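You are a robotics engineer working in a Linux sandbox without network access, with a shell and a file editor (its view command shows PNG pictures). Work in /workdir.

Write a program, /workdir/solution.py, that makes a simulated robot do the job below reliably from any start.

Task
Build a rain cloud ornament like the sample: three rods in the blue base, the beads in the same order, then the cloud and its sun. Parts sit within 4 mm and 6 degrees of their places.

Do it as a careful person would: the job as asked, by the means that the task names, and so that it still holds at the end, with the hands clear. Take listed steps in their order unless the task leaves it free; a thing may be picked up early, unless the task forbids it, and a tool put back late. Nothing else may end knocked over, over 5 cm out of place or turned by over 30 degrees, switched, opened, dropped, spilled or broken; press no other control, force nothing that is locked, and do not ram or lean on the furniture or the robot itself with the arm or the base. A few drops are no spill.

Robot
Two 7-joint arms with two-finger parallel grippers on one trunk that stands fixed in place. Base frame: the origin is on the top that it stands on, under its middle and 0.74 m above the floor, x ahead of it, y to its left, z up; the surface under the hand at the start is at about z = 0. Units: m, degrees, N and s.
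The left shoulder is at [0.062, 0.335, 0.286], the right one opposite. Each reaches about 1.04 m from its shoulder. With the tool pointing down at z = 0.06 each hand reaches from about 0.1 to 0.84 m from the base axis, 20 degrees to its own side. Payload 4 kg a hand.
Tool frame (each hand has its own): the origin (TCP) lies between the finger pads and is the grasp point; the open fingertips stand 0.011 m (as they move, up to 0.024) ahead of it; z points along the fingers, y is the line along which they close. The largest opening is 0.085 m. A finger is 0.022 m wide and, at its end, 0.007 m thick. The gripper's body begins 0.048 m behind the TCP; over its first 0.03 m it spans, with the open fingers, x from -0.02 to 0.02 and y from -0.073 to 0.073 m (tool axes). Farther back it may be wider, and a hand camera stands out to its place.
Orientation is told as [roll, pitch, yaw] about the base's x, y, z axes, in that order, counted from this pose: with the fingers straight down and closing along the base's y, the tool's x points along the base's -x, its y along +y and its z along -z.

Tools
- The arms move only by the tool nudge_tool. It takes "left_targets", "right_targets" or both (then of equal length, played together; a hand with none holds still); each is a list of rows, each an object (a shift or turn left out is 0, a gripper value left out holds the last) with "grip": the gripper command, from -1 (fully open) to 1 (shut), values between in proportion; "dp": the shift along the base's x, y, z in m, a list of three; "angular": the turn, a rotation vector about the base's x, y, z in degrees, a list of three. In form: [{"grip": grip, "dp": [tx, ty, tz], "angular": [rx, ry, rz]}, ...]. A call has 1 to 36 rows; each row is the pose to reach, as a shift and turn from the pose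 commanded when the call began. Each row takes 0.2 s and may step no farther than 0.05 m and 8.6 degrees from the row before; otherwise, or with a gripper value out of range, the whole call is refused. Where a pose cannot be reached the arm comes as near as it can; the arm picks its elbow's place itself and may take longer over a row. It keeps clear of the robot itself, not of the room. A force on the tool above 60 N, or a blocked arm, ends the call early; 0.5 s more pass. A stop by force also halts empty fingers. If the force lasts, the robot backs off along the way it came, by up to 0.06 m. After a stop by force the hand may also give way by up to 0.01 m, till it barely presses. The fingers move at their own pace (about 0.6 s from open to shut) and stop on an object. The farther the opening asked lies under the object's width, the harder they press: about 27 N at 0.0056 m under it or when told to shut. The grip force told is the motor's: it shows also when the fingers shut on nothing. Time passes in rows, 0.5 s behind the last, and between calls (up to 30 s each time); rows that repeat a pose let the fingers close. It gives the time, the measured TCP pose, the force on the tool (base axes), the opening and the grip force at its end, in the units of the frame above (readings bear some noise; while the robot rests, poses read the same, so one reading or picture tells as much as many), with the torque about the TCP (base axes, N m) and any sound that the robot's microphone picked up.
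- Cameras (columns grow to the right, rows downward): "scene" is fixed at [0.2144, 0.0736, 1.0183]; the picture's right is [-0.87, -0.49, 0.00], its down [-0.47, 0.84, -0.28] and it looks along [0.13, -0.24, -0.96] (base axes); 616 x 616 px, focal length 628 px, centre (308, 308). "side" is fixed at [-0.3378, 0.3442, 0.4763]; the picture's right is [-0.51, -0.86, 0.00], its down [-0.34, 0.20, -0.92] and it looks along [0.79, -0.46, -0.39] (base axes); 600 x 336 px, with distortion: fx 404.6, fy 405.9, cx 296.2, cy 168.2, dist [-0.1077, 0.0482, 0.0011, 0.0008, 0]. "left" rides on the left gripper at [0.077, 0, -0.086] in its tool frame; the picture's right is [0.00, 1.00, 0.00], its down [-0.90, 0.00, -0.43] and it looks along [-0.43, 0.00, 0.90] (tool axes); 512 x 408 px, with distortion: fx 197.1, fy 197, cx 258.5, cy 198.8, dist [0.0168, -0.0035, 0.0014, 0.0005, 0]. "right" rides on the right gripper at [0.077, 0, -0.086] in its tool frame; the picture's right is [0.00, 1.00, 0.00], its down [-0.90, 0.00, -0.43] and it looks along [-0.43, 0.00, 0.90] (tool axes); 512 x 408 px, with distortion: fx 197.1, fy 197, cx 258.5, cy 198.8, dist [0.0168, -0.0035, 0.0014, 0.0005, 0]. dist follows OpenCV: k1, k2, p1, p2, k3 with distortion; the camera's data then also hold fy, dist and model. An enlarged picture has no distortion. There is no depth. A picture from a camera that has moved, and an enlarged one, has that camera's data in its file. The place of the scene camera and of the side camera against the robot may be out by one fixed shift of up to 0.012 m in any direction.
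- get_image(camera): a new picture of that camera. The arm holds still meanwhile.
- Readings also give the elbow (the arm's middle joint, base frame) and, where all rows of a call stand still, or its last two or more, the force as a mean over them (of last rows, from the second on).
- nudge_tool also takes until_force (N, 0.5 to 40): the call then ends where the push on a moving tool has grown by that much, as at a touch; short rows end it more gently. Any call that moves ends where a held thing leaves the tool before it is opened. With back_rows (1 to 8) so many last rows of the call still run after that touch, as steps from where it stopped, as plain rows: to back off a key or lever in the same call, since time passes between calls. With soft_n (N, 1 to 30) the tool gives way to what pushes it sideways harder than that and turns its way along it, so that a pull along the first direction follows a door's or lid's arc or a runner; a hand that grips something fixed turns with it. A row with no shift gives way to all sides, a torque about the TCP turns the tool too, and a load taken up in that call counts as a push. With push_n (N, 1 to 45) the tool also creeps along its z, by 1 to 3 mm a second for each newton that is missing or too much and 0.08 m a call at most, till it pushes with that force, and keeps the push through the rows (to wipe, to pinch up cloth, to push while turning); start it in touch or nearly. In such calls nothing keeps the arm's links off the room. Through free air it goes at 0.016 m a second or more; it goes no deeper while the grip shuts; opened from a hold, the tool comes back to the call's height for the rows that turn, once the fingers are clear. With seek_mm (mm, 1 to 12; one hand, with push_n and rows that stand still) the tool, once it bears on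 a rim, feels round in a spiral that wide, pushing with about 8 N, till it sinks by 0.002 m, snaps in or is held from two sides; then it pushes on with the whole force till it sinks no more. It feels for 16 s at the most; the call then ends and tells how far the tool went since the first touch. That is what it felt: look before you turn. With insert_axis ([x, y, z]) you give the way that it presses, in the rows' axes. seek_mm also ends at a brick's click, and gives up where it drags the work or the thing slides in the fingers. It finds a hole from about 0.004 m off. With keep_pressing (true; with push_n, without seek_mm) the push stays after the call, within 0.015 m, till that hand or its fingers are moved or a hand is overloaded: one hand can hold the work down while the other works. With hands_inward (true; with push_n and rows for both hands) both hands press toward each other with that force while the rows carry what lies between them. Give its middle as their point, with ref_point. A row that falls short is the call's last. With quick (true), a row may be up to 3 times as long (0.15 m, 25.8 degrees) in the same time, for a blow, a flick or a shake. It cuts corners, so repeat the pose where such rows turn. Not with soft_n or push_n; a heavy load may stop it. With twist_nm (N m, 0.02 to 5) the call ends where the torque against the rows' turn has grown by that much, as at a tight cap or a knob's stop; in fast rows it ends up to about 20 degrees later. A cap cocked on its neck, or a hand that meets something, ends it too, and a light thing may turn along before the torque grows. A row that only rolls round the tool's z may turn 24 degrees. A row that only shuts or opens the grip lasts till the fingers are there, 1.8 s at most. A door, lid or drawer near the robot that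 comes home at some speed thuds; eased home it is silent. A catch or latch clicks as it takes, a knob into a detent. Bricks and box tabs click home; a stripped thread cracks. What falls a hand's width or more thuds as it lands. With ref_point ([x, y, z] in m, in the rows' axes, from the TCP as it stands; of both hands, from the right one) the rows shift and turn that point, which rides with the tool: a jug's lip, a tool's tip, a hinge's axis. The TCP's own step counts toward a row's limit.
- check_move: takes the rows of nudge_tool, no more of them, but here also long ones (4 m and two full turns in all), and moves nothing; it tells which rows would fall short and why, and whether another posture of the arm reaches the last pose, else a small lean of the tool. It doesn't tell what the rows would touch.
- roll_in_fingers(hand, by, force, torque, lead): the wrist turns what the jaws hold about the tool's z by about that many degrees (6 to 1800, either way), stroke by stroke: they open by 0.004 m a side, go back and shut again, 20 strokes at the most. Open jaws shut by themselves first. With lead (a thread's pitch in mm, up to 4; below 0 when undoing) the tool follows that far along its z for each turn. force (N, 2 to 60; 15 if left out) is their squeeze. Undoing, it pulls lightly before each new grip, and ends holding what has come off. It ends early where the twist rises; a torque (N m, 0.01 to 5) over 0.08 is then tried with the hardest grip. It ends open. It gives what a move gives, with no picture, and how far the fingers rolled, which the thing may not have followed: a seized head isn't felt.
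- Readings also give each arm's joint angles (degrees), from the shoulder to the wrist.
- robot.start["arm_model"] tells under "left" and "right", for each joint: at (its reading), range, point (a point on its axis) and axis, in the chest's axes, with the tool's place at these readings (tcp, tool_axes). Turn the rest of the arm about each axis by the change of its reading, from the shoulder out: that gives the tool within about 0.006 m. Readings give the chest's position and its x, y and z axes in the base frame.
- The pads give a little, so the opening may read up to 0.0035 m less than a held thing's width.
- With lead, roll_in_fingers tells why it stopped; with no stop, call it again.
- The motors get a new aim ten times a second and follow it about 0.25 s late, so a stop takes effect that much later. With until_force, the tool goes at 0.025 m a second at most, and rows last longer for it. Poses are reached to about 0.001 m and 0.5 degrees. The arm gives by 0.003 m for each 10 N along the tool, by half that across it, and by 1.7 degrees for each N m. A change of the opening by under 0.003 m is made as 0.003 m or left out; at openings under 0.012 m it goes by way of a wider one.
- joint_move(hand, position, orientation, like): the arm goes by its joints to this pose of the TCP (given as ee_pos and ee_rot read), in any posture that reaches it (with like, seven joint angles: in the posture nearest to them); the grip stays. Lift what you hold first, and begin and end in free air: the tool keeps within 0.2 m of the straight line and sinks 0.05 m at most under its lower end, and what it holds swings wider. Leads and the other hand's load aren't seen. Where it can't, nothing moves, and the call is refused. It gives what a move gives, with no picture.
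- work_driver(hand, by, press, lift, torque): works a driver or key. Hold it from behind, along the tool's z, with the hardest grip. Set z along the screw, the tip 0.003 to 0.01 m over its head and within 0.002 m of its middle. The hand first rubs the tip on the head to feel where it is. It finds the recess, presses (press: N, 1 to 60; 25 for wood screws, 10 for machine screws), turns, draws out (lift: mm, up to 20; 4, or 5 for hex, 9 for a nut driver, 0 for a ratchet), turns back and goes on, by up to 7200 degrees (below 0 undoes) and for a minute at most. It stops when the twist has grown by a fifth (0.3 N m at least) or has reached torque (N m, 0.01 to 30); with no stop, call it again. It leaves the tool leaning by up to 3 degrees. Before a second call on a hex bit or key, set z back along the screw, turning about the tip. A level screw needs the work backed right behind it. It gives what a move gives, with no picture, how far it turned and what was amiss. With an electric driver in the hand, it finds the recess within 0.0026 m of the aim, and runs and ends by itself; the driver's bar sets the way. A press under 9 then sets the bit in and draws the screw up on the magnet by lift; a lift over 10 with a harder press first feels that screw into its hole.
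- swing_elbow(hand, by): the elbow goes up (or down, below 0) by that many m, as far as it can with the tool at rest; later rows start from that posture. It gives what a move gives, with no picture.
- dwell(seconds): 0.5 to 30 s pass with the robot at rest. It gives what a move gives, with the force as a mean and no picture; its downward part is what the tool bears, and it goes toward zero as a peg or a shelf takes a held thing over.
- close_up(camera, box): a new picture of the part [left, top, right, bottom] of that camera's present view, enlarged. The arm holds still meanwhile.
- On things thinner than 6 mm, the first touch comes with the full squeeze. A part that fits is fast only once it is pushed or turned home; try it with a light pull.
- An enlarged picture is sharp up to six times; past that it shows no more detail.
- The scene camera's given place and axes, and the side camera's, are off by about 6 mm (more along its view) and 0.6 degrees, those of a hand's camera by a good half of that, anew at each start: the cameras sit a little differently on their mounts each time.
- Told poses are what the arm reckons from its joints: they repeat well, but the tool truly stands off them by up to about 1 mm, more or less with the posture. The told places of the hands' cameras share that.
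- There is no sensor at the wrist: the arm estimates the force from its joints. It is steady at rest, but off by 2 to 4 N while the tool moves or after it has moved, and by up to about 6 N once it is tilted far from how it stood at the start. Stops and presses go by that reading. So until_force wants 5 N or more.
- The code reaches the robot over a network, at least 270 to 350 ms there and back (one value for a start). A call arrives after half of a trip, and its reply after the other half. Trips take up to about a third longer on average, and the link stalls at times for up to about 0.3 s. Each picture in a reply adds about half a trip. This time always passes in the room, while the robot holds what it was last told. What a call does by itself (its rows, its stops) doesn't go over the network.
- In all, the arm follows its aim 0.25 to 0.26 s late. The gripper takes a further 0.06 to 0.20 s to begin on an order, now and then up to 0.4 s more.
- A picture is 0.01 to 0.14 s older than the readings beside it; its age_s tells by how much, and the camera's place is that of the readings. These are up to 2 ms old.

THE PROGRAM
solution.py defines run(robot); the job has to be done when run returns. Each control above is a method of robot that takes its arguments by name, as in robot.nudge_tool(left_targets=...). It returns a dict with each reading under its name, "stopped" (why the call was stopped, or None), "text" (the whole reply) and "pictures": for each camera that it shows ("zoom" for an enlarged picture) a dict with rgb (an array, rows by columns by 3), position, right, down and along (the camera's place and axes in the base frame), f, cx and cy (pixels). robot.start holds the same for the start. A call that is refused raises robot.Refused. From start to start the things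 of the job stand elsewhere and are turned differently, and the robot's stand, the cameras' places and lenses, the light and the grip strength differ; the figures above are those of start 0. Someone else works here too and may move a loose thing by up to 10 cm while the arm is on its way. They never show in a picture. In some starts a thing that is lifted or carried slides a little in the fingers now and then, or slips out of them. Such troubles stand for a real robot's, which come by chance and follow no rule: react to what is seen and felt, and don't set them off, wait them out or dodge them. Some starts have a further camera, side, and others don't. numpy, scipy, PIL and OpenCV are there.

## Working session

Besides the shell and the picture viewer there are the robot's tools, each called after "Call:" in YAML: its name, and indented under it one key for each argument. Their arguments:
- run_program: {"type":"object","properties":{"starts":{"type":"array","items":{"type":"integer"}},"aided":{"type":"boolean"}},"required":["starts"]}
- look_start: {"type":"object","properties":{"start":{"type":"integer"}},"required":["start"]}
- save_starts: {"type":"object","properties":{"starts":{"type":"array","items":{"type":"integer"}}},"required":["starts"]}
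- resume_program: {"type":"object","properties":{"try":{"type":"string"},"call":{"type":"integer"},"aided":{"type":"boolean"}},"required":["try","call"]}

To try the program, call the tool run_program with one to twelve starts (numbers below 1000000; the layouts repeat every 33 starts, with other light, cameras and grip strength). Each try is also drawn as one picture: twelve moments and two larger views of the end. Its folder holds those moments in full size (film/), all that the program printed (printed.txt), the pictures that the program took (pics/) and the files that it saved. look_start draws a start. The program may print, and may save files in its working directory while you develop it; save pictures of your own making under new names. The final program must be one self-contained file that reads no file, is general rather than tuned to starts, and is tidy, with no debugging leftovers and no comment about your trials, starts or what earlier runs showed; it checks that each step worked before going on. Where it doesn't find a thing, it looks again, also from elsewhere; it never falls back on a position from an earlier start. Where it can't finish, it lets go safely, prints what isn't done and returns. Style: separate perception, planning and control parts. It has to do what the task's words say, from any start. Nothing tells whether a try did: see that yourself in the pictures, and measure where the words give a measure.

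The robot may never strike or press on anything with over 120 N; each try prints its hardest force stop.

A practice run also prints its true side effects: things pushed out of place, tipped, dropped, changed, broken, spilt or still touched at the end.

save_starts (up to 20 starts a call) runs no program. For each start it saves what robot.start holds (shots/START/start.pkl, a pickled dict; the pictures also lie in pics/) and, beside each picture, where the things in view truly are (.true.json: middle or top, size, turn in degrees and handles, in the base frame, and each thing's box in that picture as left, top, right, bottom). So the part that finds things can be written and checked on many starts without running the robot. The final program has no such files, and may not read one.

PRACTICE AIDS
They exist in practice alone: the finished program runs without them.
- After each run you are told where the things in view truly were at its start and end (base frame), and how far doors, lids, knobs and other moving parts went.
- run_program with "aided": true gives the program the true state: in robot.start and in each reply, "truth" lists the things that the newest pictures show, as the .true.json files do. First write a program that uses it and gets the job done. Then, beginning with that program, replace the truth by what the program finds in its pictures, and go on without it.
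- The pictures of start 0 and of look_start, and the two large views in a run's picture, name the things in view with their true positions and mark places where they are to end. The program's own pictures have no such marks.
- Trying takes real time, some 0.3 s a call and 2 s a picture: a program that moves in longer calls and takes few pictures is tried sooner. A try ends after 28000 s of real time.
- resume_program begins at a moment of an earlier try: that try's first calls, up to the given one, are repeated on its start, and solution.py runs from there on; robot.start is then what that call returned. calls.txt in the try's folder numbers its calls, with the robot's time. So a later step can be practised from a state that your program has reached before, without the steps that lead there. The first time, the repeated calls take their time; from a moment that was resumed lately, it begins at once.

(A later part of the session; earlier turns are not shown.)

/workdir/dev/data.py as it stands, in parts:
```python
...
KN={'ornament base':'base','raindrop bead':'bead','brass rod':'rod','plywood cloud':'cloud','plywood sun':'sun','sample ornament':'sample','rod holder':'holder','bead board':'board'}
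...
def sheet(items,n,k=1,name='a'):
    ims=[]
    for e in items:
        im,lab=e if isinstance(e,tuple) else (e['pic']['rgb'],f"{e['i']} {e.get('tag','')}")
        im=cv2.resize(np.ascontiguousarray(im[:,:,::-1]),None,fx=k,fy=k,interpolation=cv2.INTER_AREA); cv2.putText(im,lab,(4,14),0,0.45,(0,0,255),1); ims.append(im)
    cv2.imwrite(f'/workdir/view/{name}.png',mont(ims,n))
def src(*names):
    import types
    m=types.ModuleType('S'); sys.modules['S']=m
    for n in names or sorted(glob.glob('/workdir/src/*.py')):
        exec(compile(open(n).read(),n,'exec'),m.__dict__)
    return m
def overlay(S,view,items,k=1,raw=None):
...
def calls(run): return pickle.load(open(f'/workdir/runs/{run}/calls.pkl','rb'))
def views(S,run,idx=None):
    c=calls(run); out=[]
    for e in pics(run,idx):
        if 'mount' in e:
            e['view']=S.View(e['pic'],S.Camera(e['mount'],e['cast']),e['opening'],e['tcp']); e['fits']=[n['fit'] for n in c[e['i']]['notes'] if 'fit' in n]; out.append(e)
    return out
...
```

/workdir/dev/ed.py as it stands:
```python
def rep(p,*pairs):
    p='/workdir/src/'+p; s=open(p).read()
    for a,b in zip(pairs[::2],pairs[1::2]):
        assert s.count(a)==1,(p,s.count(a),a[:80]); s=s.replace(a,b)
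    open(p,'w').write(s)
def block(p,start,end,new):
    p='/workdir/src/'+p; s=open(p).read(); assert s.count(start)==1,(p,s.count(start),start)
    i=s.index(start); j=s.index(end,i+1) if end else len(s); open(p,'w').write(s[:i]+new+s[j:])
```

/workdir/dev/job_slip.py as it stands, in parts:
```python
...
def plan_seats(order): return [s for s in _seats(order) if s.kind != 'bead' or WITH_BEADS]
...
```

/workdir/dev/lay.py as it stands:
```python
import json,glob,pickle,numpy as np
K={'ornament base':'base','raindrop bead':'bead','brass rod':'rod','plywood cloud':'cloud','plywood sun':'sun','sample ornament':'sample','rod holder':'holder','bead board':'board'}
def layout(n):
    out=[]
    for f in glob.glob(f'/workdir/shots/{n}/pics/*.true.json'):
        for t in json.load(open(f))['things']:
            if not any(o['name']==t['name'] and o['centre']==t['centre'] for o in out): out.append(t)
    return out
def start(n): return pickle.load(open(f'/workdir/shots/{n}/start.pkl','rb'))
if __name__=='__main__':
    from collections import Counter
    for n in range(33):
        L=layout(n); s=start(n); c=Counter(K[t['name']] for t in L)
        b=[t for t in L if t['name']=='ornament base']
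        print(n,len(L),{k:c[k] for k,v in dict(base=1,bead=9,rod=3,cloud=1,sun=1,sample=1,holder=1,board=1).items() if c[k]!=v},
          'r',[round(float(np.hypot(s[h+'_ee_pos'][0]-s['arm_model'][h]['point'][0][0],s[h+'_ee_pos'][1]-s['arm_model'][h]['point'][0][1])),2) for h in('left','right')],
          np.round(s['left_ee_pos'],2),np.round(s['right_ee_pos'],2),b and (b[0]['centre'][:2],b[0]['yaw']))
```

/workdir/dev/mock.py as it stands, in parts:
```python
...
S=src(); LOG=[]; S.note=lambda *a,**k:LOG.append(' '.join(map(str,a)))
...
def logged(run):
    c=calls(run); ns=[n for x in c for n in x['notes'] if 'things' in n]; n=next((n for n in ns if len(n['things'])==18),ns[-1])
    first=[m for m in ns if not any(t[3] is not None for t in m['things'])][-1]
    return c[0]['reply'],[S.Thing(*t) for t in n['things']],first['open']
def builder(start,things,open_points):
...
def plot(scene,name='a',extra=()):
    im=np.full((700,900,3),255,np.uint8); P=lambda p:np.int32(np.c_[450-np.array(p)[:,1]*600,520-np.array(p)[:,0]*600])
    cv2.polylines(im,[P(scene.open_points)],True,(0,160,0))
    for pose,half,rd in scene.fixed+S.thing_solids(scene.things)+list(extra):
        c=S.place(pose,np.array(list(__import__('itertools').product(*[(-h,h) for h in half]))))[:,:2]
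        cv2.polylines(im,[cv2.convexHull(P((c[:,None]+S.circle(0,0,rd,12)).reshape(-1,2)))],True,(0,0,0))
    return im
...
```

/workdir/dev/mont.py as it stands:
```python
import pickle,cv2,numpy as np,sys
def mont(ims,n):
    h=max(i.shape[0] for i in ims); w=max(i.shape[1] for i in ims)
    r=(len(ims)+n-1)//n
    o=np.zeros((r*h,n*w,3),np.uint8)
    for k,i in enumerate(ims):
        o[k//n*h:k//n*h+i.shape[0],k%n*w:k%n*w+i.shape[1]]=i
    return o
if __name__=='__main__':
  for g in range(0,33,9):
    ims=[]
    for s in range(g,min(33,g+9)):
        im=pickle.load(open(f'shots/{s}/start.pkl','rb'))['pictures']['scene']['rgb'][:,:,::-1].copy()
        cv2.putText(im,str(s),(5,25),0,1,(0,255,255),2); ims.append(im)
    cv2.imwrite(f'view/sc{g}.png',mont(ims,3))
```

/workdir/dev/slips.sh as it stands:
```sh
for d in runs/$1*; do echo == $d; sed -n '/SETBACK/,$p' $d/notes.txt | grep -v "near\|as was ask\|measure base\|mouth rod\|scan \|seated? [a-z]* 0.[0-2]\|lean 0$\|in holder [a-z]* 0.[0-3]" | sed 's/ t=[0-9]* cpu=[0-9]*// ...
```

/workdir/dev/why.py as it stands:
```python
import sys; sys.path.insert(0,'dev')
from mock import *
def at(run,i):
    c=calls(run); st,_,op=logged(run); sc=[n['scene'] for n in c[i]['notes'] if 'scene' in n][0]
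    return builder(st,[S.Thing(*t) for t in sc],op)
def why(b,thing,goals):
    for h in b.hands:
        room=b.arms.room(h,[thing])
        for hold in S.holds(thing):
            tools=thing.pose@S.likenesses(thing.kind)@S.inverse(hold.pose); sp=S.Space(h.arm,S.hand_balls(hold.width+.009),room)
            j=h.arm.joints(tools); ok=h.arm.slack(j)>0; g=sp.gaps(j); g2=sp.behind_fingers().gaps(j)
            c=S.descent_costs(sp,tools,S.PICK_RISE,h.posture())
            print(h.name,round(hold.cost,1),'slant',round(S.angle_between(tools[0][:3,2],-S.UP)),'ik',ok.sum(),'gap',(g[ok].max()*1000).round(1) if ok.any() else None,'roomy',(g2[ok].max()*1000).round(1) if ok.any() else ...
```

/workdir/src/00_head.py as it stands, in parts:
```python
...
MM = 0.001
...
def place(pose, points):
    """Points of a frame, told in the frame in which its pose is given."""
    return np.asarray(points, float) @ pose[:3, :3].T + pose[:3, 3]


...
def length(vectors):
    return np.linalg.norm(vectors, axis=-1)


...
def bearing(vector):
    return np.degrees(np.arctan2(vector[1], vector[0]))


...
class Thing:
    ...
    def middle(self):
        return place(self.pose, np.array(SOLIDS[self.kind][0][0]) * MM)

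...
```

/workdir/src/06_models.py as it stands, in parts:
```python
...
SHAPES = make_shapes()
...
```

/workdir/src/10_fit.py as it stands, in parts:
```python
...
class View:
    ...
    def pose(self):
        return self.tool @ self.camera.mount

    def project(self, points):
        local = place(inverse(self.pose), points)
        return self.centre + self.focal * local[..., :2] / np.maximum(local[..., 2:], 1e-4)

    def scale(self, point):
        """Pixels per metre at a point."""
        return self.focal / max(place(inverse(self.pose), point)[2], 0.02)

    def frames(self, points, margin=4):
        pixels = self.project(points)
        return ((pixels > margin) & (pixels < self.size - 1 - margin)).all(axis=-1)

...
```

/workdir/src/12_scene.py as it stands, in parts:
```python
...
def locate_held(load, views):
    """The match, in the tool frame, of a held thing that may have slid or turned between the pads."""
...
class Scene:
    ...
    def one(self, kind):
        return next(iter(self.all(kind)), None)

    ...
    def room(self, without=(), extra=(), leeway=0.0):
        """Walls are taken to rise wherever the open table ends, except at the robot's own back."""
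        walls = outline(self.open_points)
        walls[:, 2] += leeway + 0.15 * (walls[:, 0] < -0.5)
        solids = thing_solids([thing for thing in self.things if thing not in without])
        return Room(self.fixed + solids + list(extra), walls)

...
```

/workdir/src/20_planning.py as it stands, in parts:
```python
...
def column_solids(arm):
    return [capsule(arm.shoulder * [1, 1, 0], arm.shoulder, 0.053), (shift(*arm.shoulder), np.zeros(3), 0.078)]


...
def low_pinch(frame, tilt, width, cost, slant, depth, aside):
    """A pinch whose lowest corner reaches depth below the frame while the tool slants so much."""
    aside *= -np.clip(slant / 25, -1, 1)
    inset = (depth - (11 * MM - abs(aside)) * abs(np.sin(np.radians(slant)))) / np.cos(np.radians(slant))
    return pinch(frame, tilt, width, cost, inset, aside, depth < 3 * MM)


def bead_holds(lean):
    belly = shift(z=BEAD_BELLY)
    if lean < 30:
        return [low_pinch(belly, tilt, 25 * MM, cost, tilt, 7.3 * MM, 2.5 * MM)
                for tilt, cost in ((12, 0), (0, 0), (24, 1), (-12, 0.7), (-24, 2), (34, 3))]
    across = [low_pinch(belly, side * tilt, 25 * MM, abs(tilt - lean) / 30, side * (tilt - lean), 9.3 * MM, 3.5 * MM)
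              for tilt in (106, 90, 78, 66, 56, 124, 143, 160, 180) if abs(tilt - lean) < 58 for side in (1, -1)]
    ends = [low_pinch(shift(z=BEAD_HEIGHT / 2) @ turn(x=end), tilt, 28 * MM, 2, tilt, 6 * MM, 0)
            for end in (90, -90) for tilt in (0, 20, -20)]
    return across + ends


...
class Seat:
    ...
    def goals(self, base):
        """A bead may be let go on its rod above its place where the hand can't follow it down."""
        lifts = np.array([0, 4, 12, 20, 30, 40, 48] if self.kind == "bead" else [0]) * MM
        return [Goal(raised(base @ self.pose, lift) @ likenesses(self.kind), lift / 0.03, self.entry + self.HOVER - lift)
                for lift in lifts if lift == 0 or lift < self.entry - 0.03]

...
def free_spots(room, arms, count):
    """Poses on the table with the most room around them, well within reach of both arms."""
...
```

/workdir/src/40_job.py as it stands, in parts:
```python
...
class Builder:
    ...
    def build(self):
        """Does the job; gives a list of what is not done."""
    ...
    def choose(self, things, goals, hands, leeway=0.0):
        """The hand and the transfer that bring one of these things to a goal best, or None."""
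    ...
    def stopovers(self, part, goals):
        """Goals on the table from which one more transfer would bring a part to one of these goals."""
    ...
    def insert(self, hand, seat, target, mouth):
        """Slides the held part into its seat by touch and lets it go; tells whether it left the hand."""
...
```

```bash
cd /workdir && cat > /tmp/t.py <<'E'
import sys; sys.path.insert(0,'dev')
from why import *
st,things,op=logged('011_start32')
b=builder(st,things,op)
for t in things: print(t, (t.middle*1000).round(), round(t.lean), round(S.bearing(t.pose[:3,2])) if t.lean>30 else '')
print([h.arm.shoulder for h in b.hands])
cv2.imwrite('view/a.png',plot(b.scene,extra=sum((S.column_solids(h.arm) for h in b.hands),[])))
t=[t for t in things if t.kind=='bead' and t.lean>30 and t.middle[0]<0][0]
seat=S.plan_seats([['blue','white','teal'],['teal','blue','white'],['white','teal','blue']])[4]
why(b,t,seat.goals(b.scene.one('base').pose))
E
python /tmp/t.py; ls runs/011_start32 runs/011_start32/film
```

```text
base [276.   4.  15.] 0 
holder [ 324. -211.   14.] 0 
board [ 33. 159.   7.] 0 
rod [ 307. -139.   77.] 0 
rod [ 344. -164.   77.] 0 
rod [ 381. -190.   77.] 0 
sun [ 372. -238.   50.] 0 
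blue bead [157. 105.  12.] 1 
blue bead [172. 158.  12.] 0 
teal bead [123. -28.  12.] 1 
white bead [105.  52.  13.] 0 
teal bead [ 33. 159.  25.] 0 
cloud [ 467. -125.   17.] 0 
teal bead [-122.  147.   12.] 0 
blue bead [-72. 217.  11.] 112 107
white bead [-98. 223.  12.] 0 
white bead [-25. 273.  12.] 1 
sample [495.  82.  19.] 0 
[array([0.06, 0.33, 0.29]), array([ 0.06, -0.33,  0.29])]
left 0.2 slant 142 ik 10 gap -6.9 roomy 30.4 pick inf put inf
left 0.2 slant 6 ik 10 gap -6.9 roomy 30.4 pick inf put inf
left 0.7 slant 158 ik 8 gap -6.6 roomy 27.8 pick inf put inf
left 0.7 slant 22 ik 8 gap -6.6 roomy 27.8 pick inf put inf
left 1.1 slant 170 ik 6 gap -14.7 roomy -11.7 pick inf put inf
left 1.1 slant 34 ik 6 gap -14.7 roomy -11.7 pick inf put inf
left 1.5 slant 178 ik 5 gap -88.1 roomy -88.1 pick inf put 6.9
left 1.5 slant 46 ik 4 gap -88.1 roomy -88.1 pick inf put 4.6
left 1.9 slant 168 ik 7 gap -110.4 roomy -110.4 pick inf put 3.4
left 1.9 slant 56 ik 6 gap -110.4 roomy -110.4 pick inf put 1.1
left 0.4 slant 124 ik 13 gap -5.9 roomy 35.8 pick inf put inf
left 0.4 slant 12 ik 13 gap -5.9 roomy 35.8 pick inf put inf
left 1.0 slant 105 ik 22 gap -7.7 roomy 14.6 pick inf put inf
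left 1.0 slant 31 ik 20 gap -7.7 roomy 14.6 pick inf put inf
left 1.6 slant 88 ik 23 gap -7.2 roomy -7.2 pick inf put inf
left 1.6 slant 48 ik 21 gap -7.2 roomy -7.2 pick inf put inf
left 2 slant 91 ik 8 gap -8.1 roomy 29.6 pick inf put inf
left 2 slant 109 ik 8 gap -6.5 roomy 28.9 pick inf put inf
left 2 slant 72 ik 8 gap -5.8 roomy 31.8 pick inf put inf
left 2 slant 89 ik 8 gap -8.1 roomy 29.6 pick inf put inf
left 2 slant 108 ik 8 gap -5.8 roomy 31.8 pick inf put inf
left 2 slant 71 ik 8 gap -6.5 roomy 30.7 pick inf put inf
right 0.2 slant 142 ik 16 gap -13.5 roomy -0.5 pick inf put inf
right 0.2 slant 6 ik 13 gap -13.5 roomy -0.5 pick inf put inf
right 0.7 slant 158 ik 12 gap -12.8 roomy -5.6 pick inf put 6.3
right 0.7 slant 22 ik 7 gap -12.8 roomy -5.6 pick inf put inf
right 1.1 slant 170 ik 0 gap None roomy None pick inf put 4.3
right 1.1 slant 34 ik 0 gap None roomy None pick inf put 3.6
right 1.5 slant 178 ik 0 gap None roomy None pick inf put 3.1
right 1.5 slant 46 ik 0 gap None roomy None pick inf put 1.8
right 1.9 slant 168 ik 0 gap None roomy None pick inf put 2.5
right 1.9 slant 56 ik 0 gap None roomy None pick inf put 0.7
right 0.4 slant 124 ik 18 gap -7.9 roomy 11.1 pick inf put inf
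right 0.4 slant 12 ik 17 gap -7.9 roomy 22.2 pick inf put inf
right 1.0 slant 105 ik 17 gap -6.6 roomy 11.6 pick inf put inf
right 1.0 slant 31 ik 17 gap -6.6 roomy 11.6 pick inf put inf
right 1.6 slant 88 ik 11 gap -10.1 roomy -9.0 pick inf put inf
right 1.6 slant 48 ik 11 gap -11.8 roomy -11.8 pick inf put inf
right 2 slant 91 ik 11 gap -19.6 roomy -19.6 pick inf put 5.6
right 2 slant 109 ik 11 gap -8.0 roomy -6.0 pick inf put inf
right 2 slant 72 ik 12 gap -10.2 roomy -10.2 pick inf put 6.1
right 2 slant 89 ik 11 gap -10.1 roomy 9.4 pick inf put 3.7
right 2 slant 108 ik 12 gap -8.8 roomy 1.0 pick inf put 4.3
right 2 slant 71 ik 11 gap -8.0 roomy 2.2 pick inf put 3.9
runs/011_start32:
calls.pkl
calls.txt
film
film.png
notes.txt
pics
printed.txt
solution.py

runs/011_start32/film:
00_0s.png
01_29s.png
02_72s.png
03_98s.png
04_124s.png
05_175s.png
06_218s.png
07_302s.png
08_377s.png
09_494s.png
10_754s.png
11_801s.png
```

View /workdir/view/a.png

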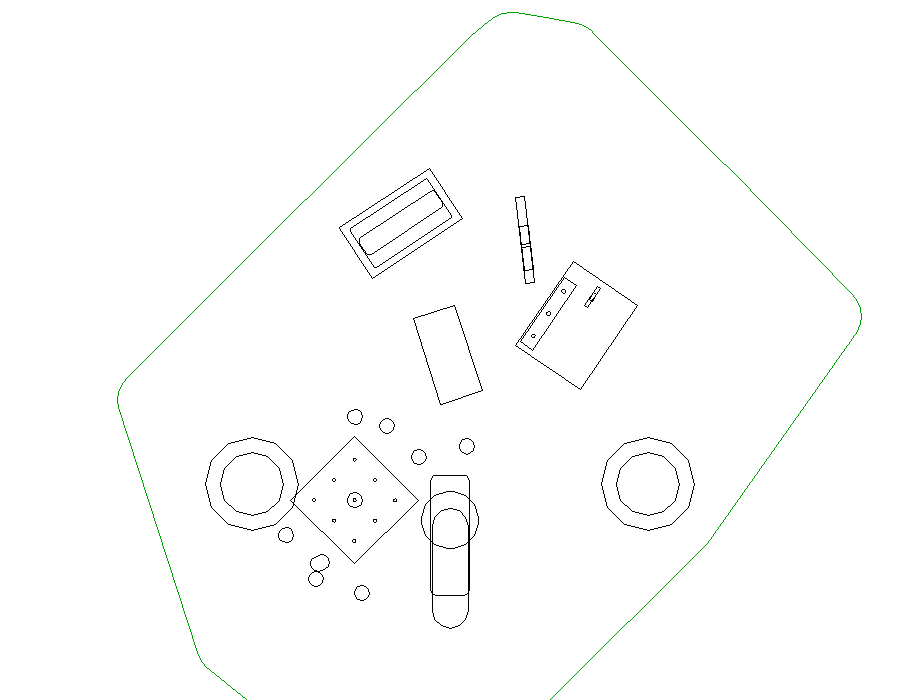

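```bash
cd /workdir && cat > /tmp/t.py <<'E'
import sys; sys.path.insert(0,'dev')
from why import *
st,things,op=logged('011_start32')
b=builder(st,things,op)
t=[t for t in things if t.kind=='bead' and abs(t.middle[0]+.098)<.004][0]
seat=S.plan_seats([['blue','white','teal'],['teal','blue','white'],['white','teal','blue']])[4]
why(b,t,seat.goals(b.scene.one('base').pose))
print(b.build()[:1])
for l in LOG: print(l[:150])
E
python /tmp/t.py | grep -v ^grip | uniq | tail -60
```

```text
left 0 slant 12 ik 0 gap None roomy None pick inf put 0.9
left 0 slant 0 ik 0 gap None roomy None pick inf put 0.4
left 1 slant 24 ik 0 gap None roomy None pick inf put 1.2
left 0.7 slant 12 ik 2 gap -5.7 roomy 49.7 pick inf put 0.3
left 2 slant 24 ik 9 gap 2.2 roomy 51.1 pick 2.8 put 0.3
left 3 slant 34 ik 0 gap None roomy None pick inf put 1.4
right 0 slant 12 ik 21 gap -19.0 roomy -19.0 pick inf put 0.9
right 0 slant 0 ik 21 gap -59.1 roomy -59.1 pick inf put 0.4
right 1 slant 24 ik 18 gap 2.2 roomy 13.4 pick 2.5 put 1.1
right 0.7 slant 12 ik 23 gap -19.0 roomy -19.0 pick inf put 0.3
right 2 slant 24 ik 21 gap 2.2 roomy 13.4 pick 2.3 put 0.3
right 3 slant 34 ik 18 gap 2.2 roomy 35.4 pick 2.0 put 1.3
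['blue bead (no blue bead was found)']
PLAN rod left 0.6 slant 0 open 0.022 [ 306.78 -138.87   77.08]
PLAN rod left 0.9 slant 0 open 0.022 [ 343.94 -164.24   77.16]
PLAN rod left 0.9 slant 0 open 0.022 [ 381.1  -189.62   77.24]
PLAN teal bead left 4.7 slant 12 open 0.041 [122.53 -27.72  12.2 ]
PLAN blue bead right 2.9 slant 1 open 0.041 [156.71 105.26  12.36]
PLAN white bead right 2.7 slant 12 open 0.041 [104.92  52.27  12.5 ]
PLAN blue bead right 3.6 slant 0 open 0.041 [172.29 157.61  12.31]
PLAN white bead right 6.2 slant 24 open 0.041 [-98.05 223.4   12.31]
PLAN teal bead right 2.3 slant 12 open 0.041 [ 32.55 158.99  24.81]
PLAN white bead right 14.6 slant 25 open 0.034 [-25.41 272.69  12.22]
PLAN teal bead left 4.5 slant 12 open 0.041 [-121.82  147.11   11.92]
SETBACK the blue bead is out of the hands' reach
```

```bash
cd /workdir && cat > /tmp/t.py <<'E'
import sys; sys.path.insert(0,'dev')
from why import *
st,things,op=logged('011_start32')
t=[t for t in things if t.kind=='bead' and t.lean>30 and t.middle[0]<0][0]
b=builder(st,[x for x in things if x.kind!='bead' or x is t],op)
seat=S.plan_seats([['blue','white','teal'],['teal','blue','white'],['white','teal','blue']])[11]
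g=seat.goals(b.scene.one('base').pose)
why(b,t,g)
print([p[:3,3].round(3) for p in S.free_spots(b.scene.room([t]),[h.arm for h in b.hands],3)])
s1=b.stopovers(t,g); print([(x.poses[0][:3,3].round(3),round(S.Thing('bead',x.poses[0]).lean),round(x.cost,1)) for x in s1])
print(b.choose([t],s1,b.hands))
E
python /tmp/t.py | grep -v "pick inf put inf"
```

```text
left 1.1 slant 34 ik 6 gap -14.7 roomy -11.7 pick inf put 3.7
left 1.5 slant 178 ik 5 gap -88.1 roomy -88.1 pick inf put 3.8
left 1.5 slant 46 ik 4 gap -88.1 roomy -88.1 pick inf put 1.3
left 1.9 slant 168 ik 7 gap -110.4 roomy -110.4 pick inf put 2.3
left 1.9 slant 56 ik 6 gap -110.4 roomy -110.4 pick inf put 0.6
left 2 slant 109 ik 8 gap -6.5 roomy 28.9 pick inf put 4.9
left 2 slant 72 ik 8 gap -5.8 roomy 37.3 pick inf put 4.5
left 2 slant 108 ik 8 gap -5.8 roomy 37.3 pick inf put 6.5
left 2 slant 71 ik 8 gap -6.5 roomy 33.3 pick inf put 4.5
right 0.7 slant 158 ik 12 gap -12.8 roomy -5.6 pick inf put 6.8
right 1.1 slant 170 ik 0 gap None roomy None pick inf put 2.4
right 1.1 slant 34 ik 0 gap None roomy None pick inf put 2.9
right 1.5 slant 178 ik 0 gap None roomy None pick inf put 2.0
right 1.5 slant 46 ik 0 gap None roomy None pick inf put 1.0
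right 1.9 slant 168 ik 0 gap None roomy None pick inf put 1.8
right 1.9 slant 56 ik 0 gap None roomy None pick inf put 0.6
right 2 slant 91 ik 11 gap -19.6 roomy -19.6 pick inf put 3.6
right 2 slant 109 ik 11 gap -8.0 roomy -6.0 pick inf put 4.5
right 2 slant 72 ik 12 gap -10.2 roomy -10.2 pick inf put 4.0
right 2 slant 89 ik 11 gap -10.1 roomy 9.4 pick inf put 3.1
right 2 slant 108 ik 12 gap -8.8 roomy 1.0 pick inf put 2.9
right 2 slant 71 ik 11 gap -8.0 roomy 2.2 pick inf put 2.7
[array([0.32, 0.17, 0.  ]), array([ 0.43, -0.04,  0.  ]), array([ 0.14, -0.12,  0.  ])]
[(array([0.32, 0.17, 0.  ]), 0, np.float64(0.5)), (array([0.32, 0.17, 0.  ]), 0, np.float64(2.0)), (array([ 0.14, -0.12,  0.  ]), 0, np.float64(0.6)), (array([ 0.14, -0.12,  0.  ]), 0, np.float64(2.1)), (array([ 0.43, -0.04,  0.  ]), 0, np.float64(0.8)), (array([ 0.43, -0.04,  0.  ]), 0, np.float64(2.3)), (array([0.33, 0.16, 0.01]), 109, np.float64(3.7)), (array([0.33, 0.16, 0.02]), 109, np.float64(5.2)), (array([ 0.14, -0.13,  0.01]), 109, np.float64(3.9)), (array([ 0.14, -0.13,  0.02]), 109, np.float64(5.4)), (array([0.33, 0.17, 0.01]), 109, np.float64(4.0)), (array([0.33, 0.17, 0.02]), 109, np.float64(5.5))]
None
```

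```bash
cd /workdir && python - <<'E'
import sys; sys.path.insert(0,'dev')
from ed import *
rep('20_planning.py','''    across = [low_pinch(belly, side * tilt, 25 * MM, abs(tilt - lean) / 30, side * (tilt - lean), 9.3 * MM, 3.5 * MM)
              for tilt in (106, 90, 78, 66, 56, 124, 143, 160, 180) if abs(tilt - lean) < 58 for side in (1, -1)]''',
'''    across = [low_pinch(belly, side * tilt, 25 * MM, abs(tilt - lean) / 30 + cost, side * (tilt - lean), depth, 3.5 * MM)
              for depth, cost in ((9.3 * MM, 0), (6 * MM, 2), (3.5 * MM, 4))
              for tilt in (106, 90, 78, 66, 56, 124, 143, 160, 180) if abs(tilt - lean) < 58 for side in (1, -1)]''')
E
python /tmp/t.py | grep -v "pick inf"; time python dev/mock.py 011_start32
```

```text
left 2.4 slant 124 ik 13 gap 1.5 roomy 43.9 pick 3.6 put inf
left 2.4 slant 12 ik 13 gap 1.5 roomy 43.9 pick 3.3 put inf
left 3.0 slant 31 ik 20 gap 1.0 roomy 14.7 pick 4.7 put inf
left 4.4 slant 124 ik 13 gap 3.9 roomy 45.1 pick 3.3 put inf
left 4.4 slant 12 ik 13 gap 3.9 roomy 45.1 pick 3.1 put inf
left 5.0 slant 31 ik 20 gap 3.5 roomy 14.8 pick 4.3 put inf
right 2.4 slant 124 ik 18 gap 1.1 roomy 11.8 pick 4.0 put inf
right 2.4 slant 12 ik 17 gap 1.1 roomy 23.1 pick 4.2 put inf
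right 3.0 slant 105 ik 17 gap 1.0 roomy 19.1 pick 5.2 put inf
right 3.0 slant 31 ik 17 gap 1.0 roomy 19.1 pick 5.1 put inf
right 4.4 slant 124 ik 18 gap 3.5 roomy 12.4 pick 4.6 put inf
right 4.4 slant 12 ik 17 gap 3.5 roomy 23.8 pick 3.9 put inf
right 5.0 slant 105 ik 17 gap 3.5 roomy 22.0 pick 5.0 put inf
right 5.0 slant 31 ik 17 gap 3.5 roomy 22.0 pick 4.8 put inf
[array([0.32, 0.17, 0.  ]), array([ 0.43, -0.04,  0.  ]), array([ 0.14, -0.12,  0.  ])]
[(array([0.32, 0.17, 0.  ]), 0, np.float64(0.5)), (array([0.32, 0.17, 0.  ]), 0, np.float64(2.0)), (array([ 0.14, -0.12,  0.  ]), 0, np.float64(0.6)), (array([ 0.14, -0.12,  0.  ]), 0, np.float64(2.1)), (array([ 0.43, -0.04,  0.  ]), 0, np.float64(0.8)), (array([ 0.43, -0.04,  0.  ]), 0, np.float64(2.3)), (array([0.33, 0.16, 0.01]), 109, np.float64(3.7)), (array([0.33, 0.16, 0.02]), 109, np.float64(5.2)), (array([ 0.14, -0.13,  0.01]), 109, np.float64(3.9)), (array([ 0.14, -0.13,  0.02]), 109, np.float64(5.4)), (array([0.33, 0.17, 0.01]), 109, np.float64(4.0)), (array([0.33, 0.17, 0.02]), 109, np.float64(5.5))]
(<S.Hand object at 0x7f434e2a42f0>, Transfer(cost=np.float64(11.772325822458878), thing=Thing(kind='bead', pose=array([[ 0.1 , -0.96, -0.28, -0.07],
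       [-0.36, -0.29,  0.89,  0.21],
       [-0.93,  0.01, -0.37,  0.02],
       [ 0.  ,  0.  ,  0.  ,  1.  ]]), colour='blue', seat=None), hold=Hold(pose=array([[ 0.56, -0.  , -0.83,  0.01],
       [ 0.  ,  1.  ,  0.  ,  0.  ],
       [ 0.83,  0.  ,  0.56,  0.01],
       [ 0.  ,  0.  ,  0.  ,  1.  ]]), width=0.025, cost=np.float64(2.4081153630051624), grazing=False), opening=0.041, pick=array([[ 0.42, -0.9 ,  0.13, -0.07],
       [-0.89, -0.38,  0.27,  0.21],
       [-0.2 , -0.23, -0.95,  0.03],
       [ 0.  ,  0.  ,  0.  ,  1.  ]])))
011_start32 59 [] picks 15 maxcost 14.6 []
real	1m0.122s
user	1m6.167s
sys	0m1.155s
```

```bash
cd /workdir && for d in runs/014*; do echo == $d; sed -n '/DEV DROP sun/,$p' $d/notes.txt | grep -v "near\|as was ask\|mouth rod" | sed 's/ t=[0-9]* cpu=[0-9]*//; s/  */ /g' | cut -c1-90 | head -14; done; cat dev/t_fallen.py dev/t_pin.py
```

```text
== runs/014_start11
[220] SETBACK DEV DROP sun
[224] measure base 0.87 155 [-1.3 -0.3 -0. ] z 0.4 lean 0
[224] seated? sun 0.05 214 [-2. -1.6 -2.7] [-0.4 0.3 0.2]
[227] measure base 0.71 174 [ 1. 1.1 -0.3] z 0.1 lean 0
[227] seated? sun 0.07 228 [ 2.6 -3.5 -0.1] [ 0.7 -0.1 0.2]
[232] in holder sun 0.45 63
[232] scan left missing [] 9
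[232] PLAN sun right 4.0 slant 20 open 0.022 [ 260.4 -470.1 49.6]
[238] measure sun 0.19 114 [ 1.5 2.4 -0.1] z 10.5 lean 0
[238] SETBACK the sun is not where it was
[243] in holder sun 0.14 129
[243] scan right missing ['sun'] 9
[247] scan right missing ['sun'] 9
[250] scan right missing ['sun'] 9
== runs/014_start12
[390] SETBACK DEV DROP sun
[393] measure base 0.9 172 [ 0.6 0.1 -0.2] z 0.9 lean 0
[393] seated? sun 0.03 215 [-3.1 -0.6 0.9] [0.2 1.2 0.4]
[395] measure base 0.89 138 [ 0.9 -0.8 0.3] z 1.2 lean 0
[395] seated? sun 0.02 215 [-2.3 -0.5 -0.5] [-0.2 0.1 0. ]
[399] in holder sun 0.21 125
[405] fallen sun 0.5 0.37 404 [ 229.4 -422.8 92. ] 5.7
[405] scan right missing ['sun'] 9
[408] scan right missing ['sun'] 9
[411] scan right missing ['sun'] 9
[415] in holder sun 0.06 210
[415] scan right missing ['sun'] 9
[418] scan left missing ['sun'] 9
[421] scan left missing ['sun'] 9
== runs/014_start26
[183] SETBACK DEV DROP sun
[186] measure base 0.89 176 [ 0.5 1.8 -1. ] z 0.3 lean 0
[186] seated? sun 0.03 215 [ 0.1 -0.6 1.6] [ 0.6 -1.2 -0.4]
[189] measure base 0.91 175 [ 0.1 -2.3 0.7] z 1.1 lean 0
[189] seated? sun 0.02 215 [ 0.7 -0.1 -0.5] [-0. -0.2 -0. ]
[194] in holder sun 0.05 213
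[203] fallen sun 0.73 0.71 427 [ 314.4 -321. 4.6] 88.7
[203] scan right missing [] 9
[203] PLAN sun left 5.3 slant 3 open 0.0555 [ 314.4 -321. 4.6]
[207] measure sun 0.6 275 [ 0.6 0.6 -1. ] z 2.6 lean 89
[211] grip 0.0368 [ 1. -0.5 -1.8]
[215] REFUSED joint_move it found no way there; nothing moved
[219] held sun 0.71 240 [-1.4 -0.3 6.4] [ 1. 0.3 -0.1] w 0.0368
[220] measure base 0.0 0 [0. 0. 0.] z -0.3 lean 0
== runs/014_start5
[194] SETBACK DEV DROP sun
[199] measure base 0.9 172 [-0.6 -0.9 0.3] z 0.9 lean 0
[199] seated? sun 0.01 215 [ 0.1 -0.6 1.6] [0.1 0.3 0. ]
[203] measure base 0.92 171 [ 0.4 -1.5 -0.3] z 0.6 lean 0
[203] seated? sun 0.03 219 [-1.8 -0.2 1. ] [-0.2 0.5 -0. ]
[207] in holder sun 0.21 91
[207] scan right missing ['sun'] 9
[211] in holder sun 0.14 135
[211] scan right missing ['sun'] 9
[214] scan right missing ['sun'] 9
[218] in holder sun 0.07 203
[218] scan right missing ['sun'] 9
[221] scan left missing ['sun'] 9
[224] scan left missing ['sun'] 9
import sys; sys.path.insert(0,'/workdir/dev')
from data import *
import re,time
S=src(); S.note=lambda *a,**k:None
items=[]
for s in sys.argv[2:]:
    r=f'012_start{s}'; c=calls(r); n=[n for n in c[-1]['notes'] if 'scene' in n][0]
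    sc=S.Scene(S.MAST_SOLIDS,n['open']); sc.things=[S.Thing(*t) for t in n['scene']]
    idx=[int(re.match(r'\[(\d+)',l).group(1)) for l in open(f'runs/{r}/notes.txt') if 'PANO' in l]
    i=idx[int(sys.argv[1])]; E=views(S,r,[i-1,i]); V=[e['view'] for e in E]; fits=[]
    for kind in ('rod','cloud','sun'):
        t0=time.time(); M=sc.fallen_spots(kind,V); T=np.array([t['centre'] for t in c[-1]['reply']['truth'] if KN[t['name']]==kind])
        mid={'rod':.066,'cloud':.029,'sun':.029}[kind]
        print(s,kind,f'{time.time()-t0:.1f}s',[(round(float(m.quality),2),m.count,int(S.length(T-S.place(m.pose,(0,0,mid))).min()*1000)) for m in M[:5]])
        fits+=[(S.SHAPES[kind],m.pose) for m in M[:4 if kind=='rod' else 1]]
    for e in E:
        im=overlay(S,e['view'],fits,1,e['pic']['rgb'])
        items.append((im,s))
sheet(items,4,0.62)
import sys; sys.path.insert(0,'/workdir/dev')
from data import *
import time
S=src(); S.note=lambda *a,**k:None; items=[]
for d in sorted(sum((glob.glob(f'/workdir/runs/{a}*') for a in sys.argv[1:]),[])):
    r=os.path.basename(d); c=calls(r)
    for i,x in enumerate(c):
        for n in x['notes']:
            if 'rough' in n:
                kind=n['fit'][0]; E=views(S,r,[i-2,i]); K=[S.Thing(*t) for t in n.get('known',[])]; t0=time.time()
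                m=S.pin_down(kind,n['rough'],[(e['view'].by_tint() if kind=='rod' else e['view']).past(K).without_edges(K) for e in E])
                T=[t for y in c[i-3:i+3] for t in y['reply'].get('truth') or [] if KN[t['name']]==kind] or [dict(centre=(9,9,9))]; p=S.place(m.pose,(0,0,.066 if kind=='rod' else .029))
                t=min(T,key=lambda t:S.length(t['centre']-p)); print(r[:3],r[9:],i,kind,round(m.quality,2),((p-t['centre'])*1000).round(),round(S.Thing(kind,m.pose).lean),t.get('tilt'),f'{time.time()-t0:.0f}s')
                if m.quality<.85: items.append((overlay(S,E[1]['view'],[(S.SHAPES[kind],m.pose)],1,E[1]['pic']['rgb']),f'{r} {i}'))
if items: sheet(items[:8],4,0.6)
```

```bash
cd /workdir && cat > /tmp/t.py <<'E'
import sys; sys.path.insert(0,'dev')
from data import *
S=src(); items=[]
for r,i0 in (('014_start11',229),('014_start12',396),('014_start5',204)):
    c=calls(r); T=[t for x in c[i0:] for t in x['reply'].get('truth') or [] if KN[t['name']]=='sun'][-1]; print(r,{k:v for k,v in T.items() if k not in('box','handles')})
    k=0
    for e in views(S,r,range(i0,i0+24)):
        v=e['view']
        if v.frames(np.array(T['centre']),20) and k<6:
            k+=1; p=v.project(np.array(T['centre'])); h=int(v.scale(np.array(T['centre']))*0.07); im=cv2.getRectSubPix(e['pic']['rgb'],(2*h,2*h),tuple(p)); items.append((cv2.resize(im,(240,240)),f"{r[4:]} {e['i']} {2*h}"))
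    while k<6: items.append((np.zeros((240,240,3),np.uint8),'')); k+=1
sheet(items,6)
E
python /tmp/t.py
```

```text
014_start11 {'name': 'plywood sun', 'centre': [0.274, -0.402, 0.054], 'size': [0.038, 0.006, 0.058], 'yaw': -109.0, 'tilt': 0, 'foot_top_z': [0.025, 0.083]}
014_start12 {'name': 'plywood sun', 'centre': [0.238, -0.368, 0.036], 'size': [0.038, 0.006, 0.058], 'yaw': -118.0, 'tilt': 46, 'foot_top_z': [0.013, 0.058]}
014_start5 {'name': 'plywood sun', 'centre': [0.33, -0.414, 0.054], 'size': [0.038, 0.006, 0.058], 'yaw': -101.0, 'tilt': 0, 'foot_top_z': [0.025, 0.083]}
```

View /workdir/view/a.png

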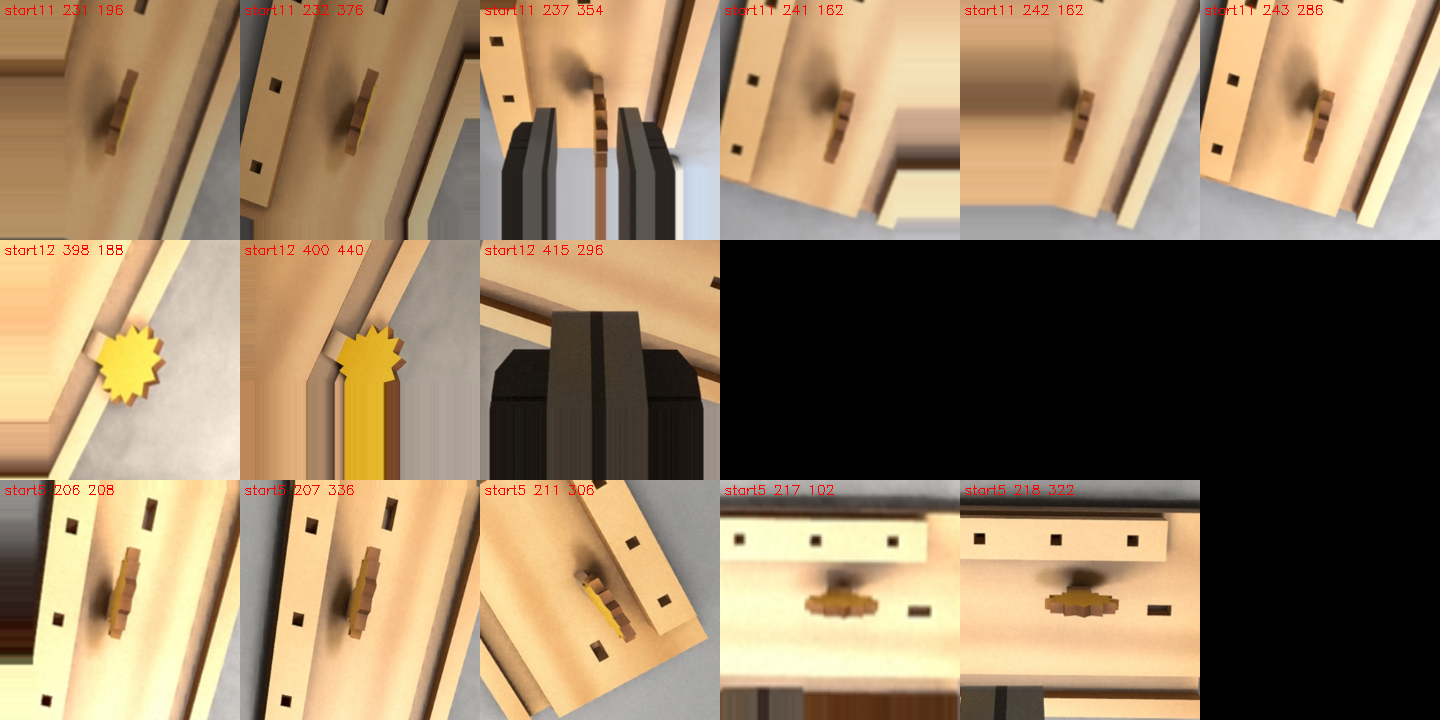

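```bash
cd /workdir && cat runs/009*/notes.txt runs/010*/notes.txt runs/011*/notes.txt | grep "held rod" | sed 's/.*held rod//' | python -c "
import sys,re,numpy as np
A=np.array([[float(x) for x in re.findall(r'-?\d+\.?\d*',l)] for l in sys.stdin]); np.set_printoptions(precision=2,suppress=True,linewidth=150)
print(len(A)); print(np.percentile(A,[0,5,50,95,100],axis=0))"; grep -h "held rod\|insert rod\|SETBACK\|fallen rod\|PLAN rod\|left the" runs/014_start12/notes.txt | sed 's/ t=[0-9]* cpu=[0-9]*//; s/  */ /g' | cut -c1-100 | head -50
```

```text
83
[[ 0.44 27.   -6.2  -0.4  -5.6  -0.2  -3.3   0.    0.01]
 [ 0.46 28.   -4.71 -0.1  -1.18 -0.1  -2.09  0.    0.01]
 [ 0.57 30.    0.1   0.    0.4   0.    0.2   0.    0.01]
 [ 0.69 61.8   2.28  0.2   2.09  0.1   1.09 -0.    0.01]
 [ 0.79 72.    6.3   0.7   4.8   0.4   3.3   0.1   0.01]]
[50] PLAN rod right 2.8 slant 20 open 0.022 [ 360.9 -370.7 75. ]
[54] PLAN rod right 2.4 slant 10 open 0.022 [ 359.9 -374. 75. ]
[64] SETBACK DEV DROP rod
[82] fallen rod 0.91 0.92 292 [ 220. -309. 2.] 89.7
[82] PLAN rod left 2.9 slant 20 open 0.022 [ 339. -410. 75.]
[96] held rod 0.7 64 [ 0.9 -0.2 -0.8] [0.1 0.1 0. ] w 0.0056
[101] insert rod lift 0 depth 23.7 short 0.3 False
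[104] PLAN rod right 3.6 slant 20 open 0.022 [ 317. -449.3 75. ]
[115] SETBACK DEV DROP rod
[131] fallen rod 0.92 0.91 288 [ 250.4 -397.8 26.9] 88.9
[131] PLAN rod left 4.9 slant 23 open 0.022 [ 250.4 -397.8 30.1]
[150] held rod 0.17 44 [ 4.1 -0.9 -0.4] [0. 0.8 0.1] w 0.0061
[153] insert rod lift 0 depth -0.2 short 24.2 False
[160] held rod 0.66 44 [ 2.9 -2. 5.3] [ 0.1 -2.1 -0.4] w 0.0061
[164] insert rod lift 0 depth 4.8 short 19.2 False
[172] held rod 0.61 44 [ 0.5 -0.2 -0.9] [ 0. 0.4 -0. ] w 0.0061
[176] stopped nudge_tool stopped in row 3 (left hand): the held thing left the tool; the commanded p
[176] insert rod lift 0 depth 17.9 short 6.1 False
[179] SETBACK the rod is not seen in its place
[199] fallen rod 0.79 0.9 292 [ 209.4 -338.5 2. ] 89.5
[199] PLAN rod left 8.4 slant 30 open 0.01 [ 209.4 -338.5 3.6]
[219] held rod 0.6 48 [-1. -0.5 3.7] [ 0.2 -2.7 -0.3] w 0.0061
[222] insert rod lift 0 depth 0.8 short 23.2 False
[228] held rod 0.67 48 [ 0.1 -0.8 1.3] [ 0.3 -0.6 -0.5] w 0.0061
[231] insert rod lift 0 depth 1.9 short 22.1 False
[237] held rod 0.65 48 [-0.1 -0. 2.4] [ 0. -1.6 -0. ] w 0.0061
[241] insert rod lift 0 depth 4.0 short 20.0 False
[247] held rod 0.67 48 [ 1.3 0.4 -0.6] [-0.2 1.1 0.2] w 0.0061
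[252] insert rod lift 0 depth 6.5 short 17.5 False
[258] held rod 0.34 40 [-5.2 -1.2 -1.8] [ 0.2 -1.1 -0.3] w 0.0061
[263] stopped nudge_tool stopped in row 12 (left hand): the held thing left the tool; the commanded 
[263] insert rod lift 0 depth 23.6 short 0.4 False
[266] SETBACK the rod is not seen in its place
[286] fallen rod 0.76 0.69 292 [ 184.8 -315.4 22.1] 72.0
[286] PLAN rod left 4.5 slant 7 open 0.022 [ 184.8 -315.4 22.5]
[303] held rod 0.53 48 [ 0.3 -0.5 1.4] [-0. -0.6 0.1] w 0.0061
[308] insert rod lift 0 depth 21.3 short 2.7 False
[311] PLAN rod left 6.8 slant 45 open 0.022 [ 220. -309. 3.4]
[330] held rod 0.81 38 [-0.8 -0.9 3.1] [ 0.3 -1.8 -0.3] w 0.0056
[335] insert rod lift 0 depth 25.3 short -1.3 False
[349] SETBACK DEV DROP cloud
[390] SETBACK DEV DROP sun
```

```bash
cd /workdir && cat > /tmp/t.py <<'E'
import sys; sys.path.insert(0,'dev')
from data import *
S=src(); items=[]
for d in sorted(glob.glob('runs/01[34]*')):
    r=os.path.basename(d); c=calls(r)
    for i,x in enumerate(c):
        for n in x['notes']:
            if 'prior' in n and n['fit'][0]=='rod' and abs(n['prior'][2,2])<0.75:
                E=views(S,r,[i-2,i]); V=[e['view'] for e in E]; pri=V[-1].tool@n['prior']; fit=n['fit'][1]
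                T=[t for t in x['reply']['truth'] if KN[t['name']]=='rod']; t=min(T,key=lambda t:S.length(t['centre']-S.place(pri,(0,0,.066))))
                m=S.locate_held(S.Thing('rod',n['prior']),V); new=V[-1].tool@m.pose
                print(r,i,'tilt',t['tilt'],'prior',round(S.Thing('rod',pri).lean,1),'fit',round(S.Thing('rod',fit).lean,1),'new',round(S.Thing('rod',new).lean,1),round(m.quality,2),m.count,[(1000*(S.place(p,(0,0,.066))-t['centre'])).round(1) for p in (pri,new)])
                if len(items)<6 and (i not in (228,237,247,258,172)): items.append((overlay(S,V[-1],[(S.SHAPES['rod ends'],new)],1,E[-1]['pic']['rgb']),f'{r} {i}'))
sheet(items,3,0.8)
E
python /tmp/t.py
```

```text
013_start5 172 tilt 179 prior 0.1 fit 1.8 new 1.8 0.65 46 [array([-0.5,  2.5,  1.7]), array([-0.1,  1. , -0.4])]
013_start7 182 tilt 180 prior 0.2 fit 2.9 new 2.9 0.7 32 [array([-1.7,  0.9,  0.2]), array([-1.9,  2.1,  2.7])]
013_start7 191 tilt 177 prior 0.1 fit 3.3 new 3.3 0.67 32 [array([-2.4,  1.9,  2.3]), array([-2.1,  0.7, -0.3])]
014_start11 150 tilt 0 prior 0.3 fit 1.9 new 1.9 0.62 44 [array([ 0.6,  0.7, -0.4]), array([ 0.3, -0.8, -1.3])]
014_start12 150 tilt 3 prior 0.3 fit 0.9 new 0.9 0.17 44 [array([ 3.1,  0.3, -0. ]), array([ 2.5,  1.2, -3.9])]
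014_start12 160 tilt 4 prior 0.3 fit 1.8 new 1.8 0.66 44 [array([ 2.9, -1. ,  0.9]), array([ 0.7, -2.2, -3.3])]
014_start12 172 tilt 7 prior 0.4 fit 0.3 new 0.3 0.61 44 [array([ 0.5, -1.5, -4. ]), array([ 0.5, -1. , -4.2])]
014_start12 219 tilt 180 prior 0.3 fit 2.7 new 2.7 0.6 48 [array([0.3, 0.9, 0.1]), array([ 0.1,  0.4, -1. ])]
014_start12 228 tilt 176 prior 0.1 fit 1.0 new 1.0 0.67 48 [array([ 0.3,  0.8, -0.9]), array([ 0.1,  0.5, -1.7])]
014_start12 237 tilt 175 prior 0.3 fit 1.3 new 1.3 0.65 48 [array([ 0.2,  0.1, -1.7]), array([ 0.1, -0.2, -3. ])]
014_start12 247 tilt 171 prior 0.3 fit 1.0 new 1.0 0.67 48 [array([ 0.3, -0.1, -3.2]), array([ 0.4, -0.2, -3.9])]
014_start12 258 tilt 164 prior 0.4 fit 1.5 new 1.5 0.34 40 [array([-0.4, -1.9, -5.2]), array([-1.1, -1.7,  0.1])]
014_start12 303 tilt 2 prior 0.2 fit 0.5 new 0.5 0.53 48 [array([1.7, 3.1, 1.3]), array([1. , 2.8, 0.6])]
014_start12 330 tilt 179 prior 0.3 fit 2.1 new 2.1 0.81 38 [array([1.1, 1.2, 0.7]), array([ 0.4,  0.6, -1. ])]
```

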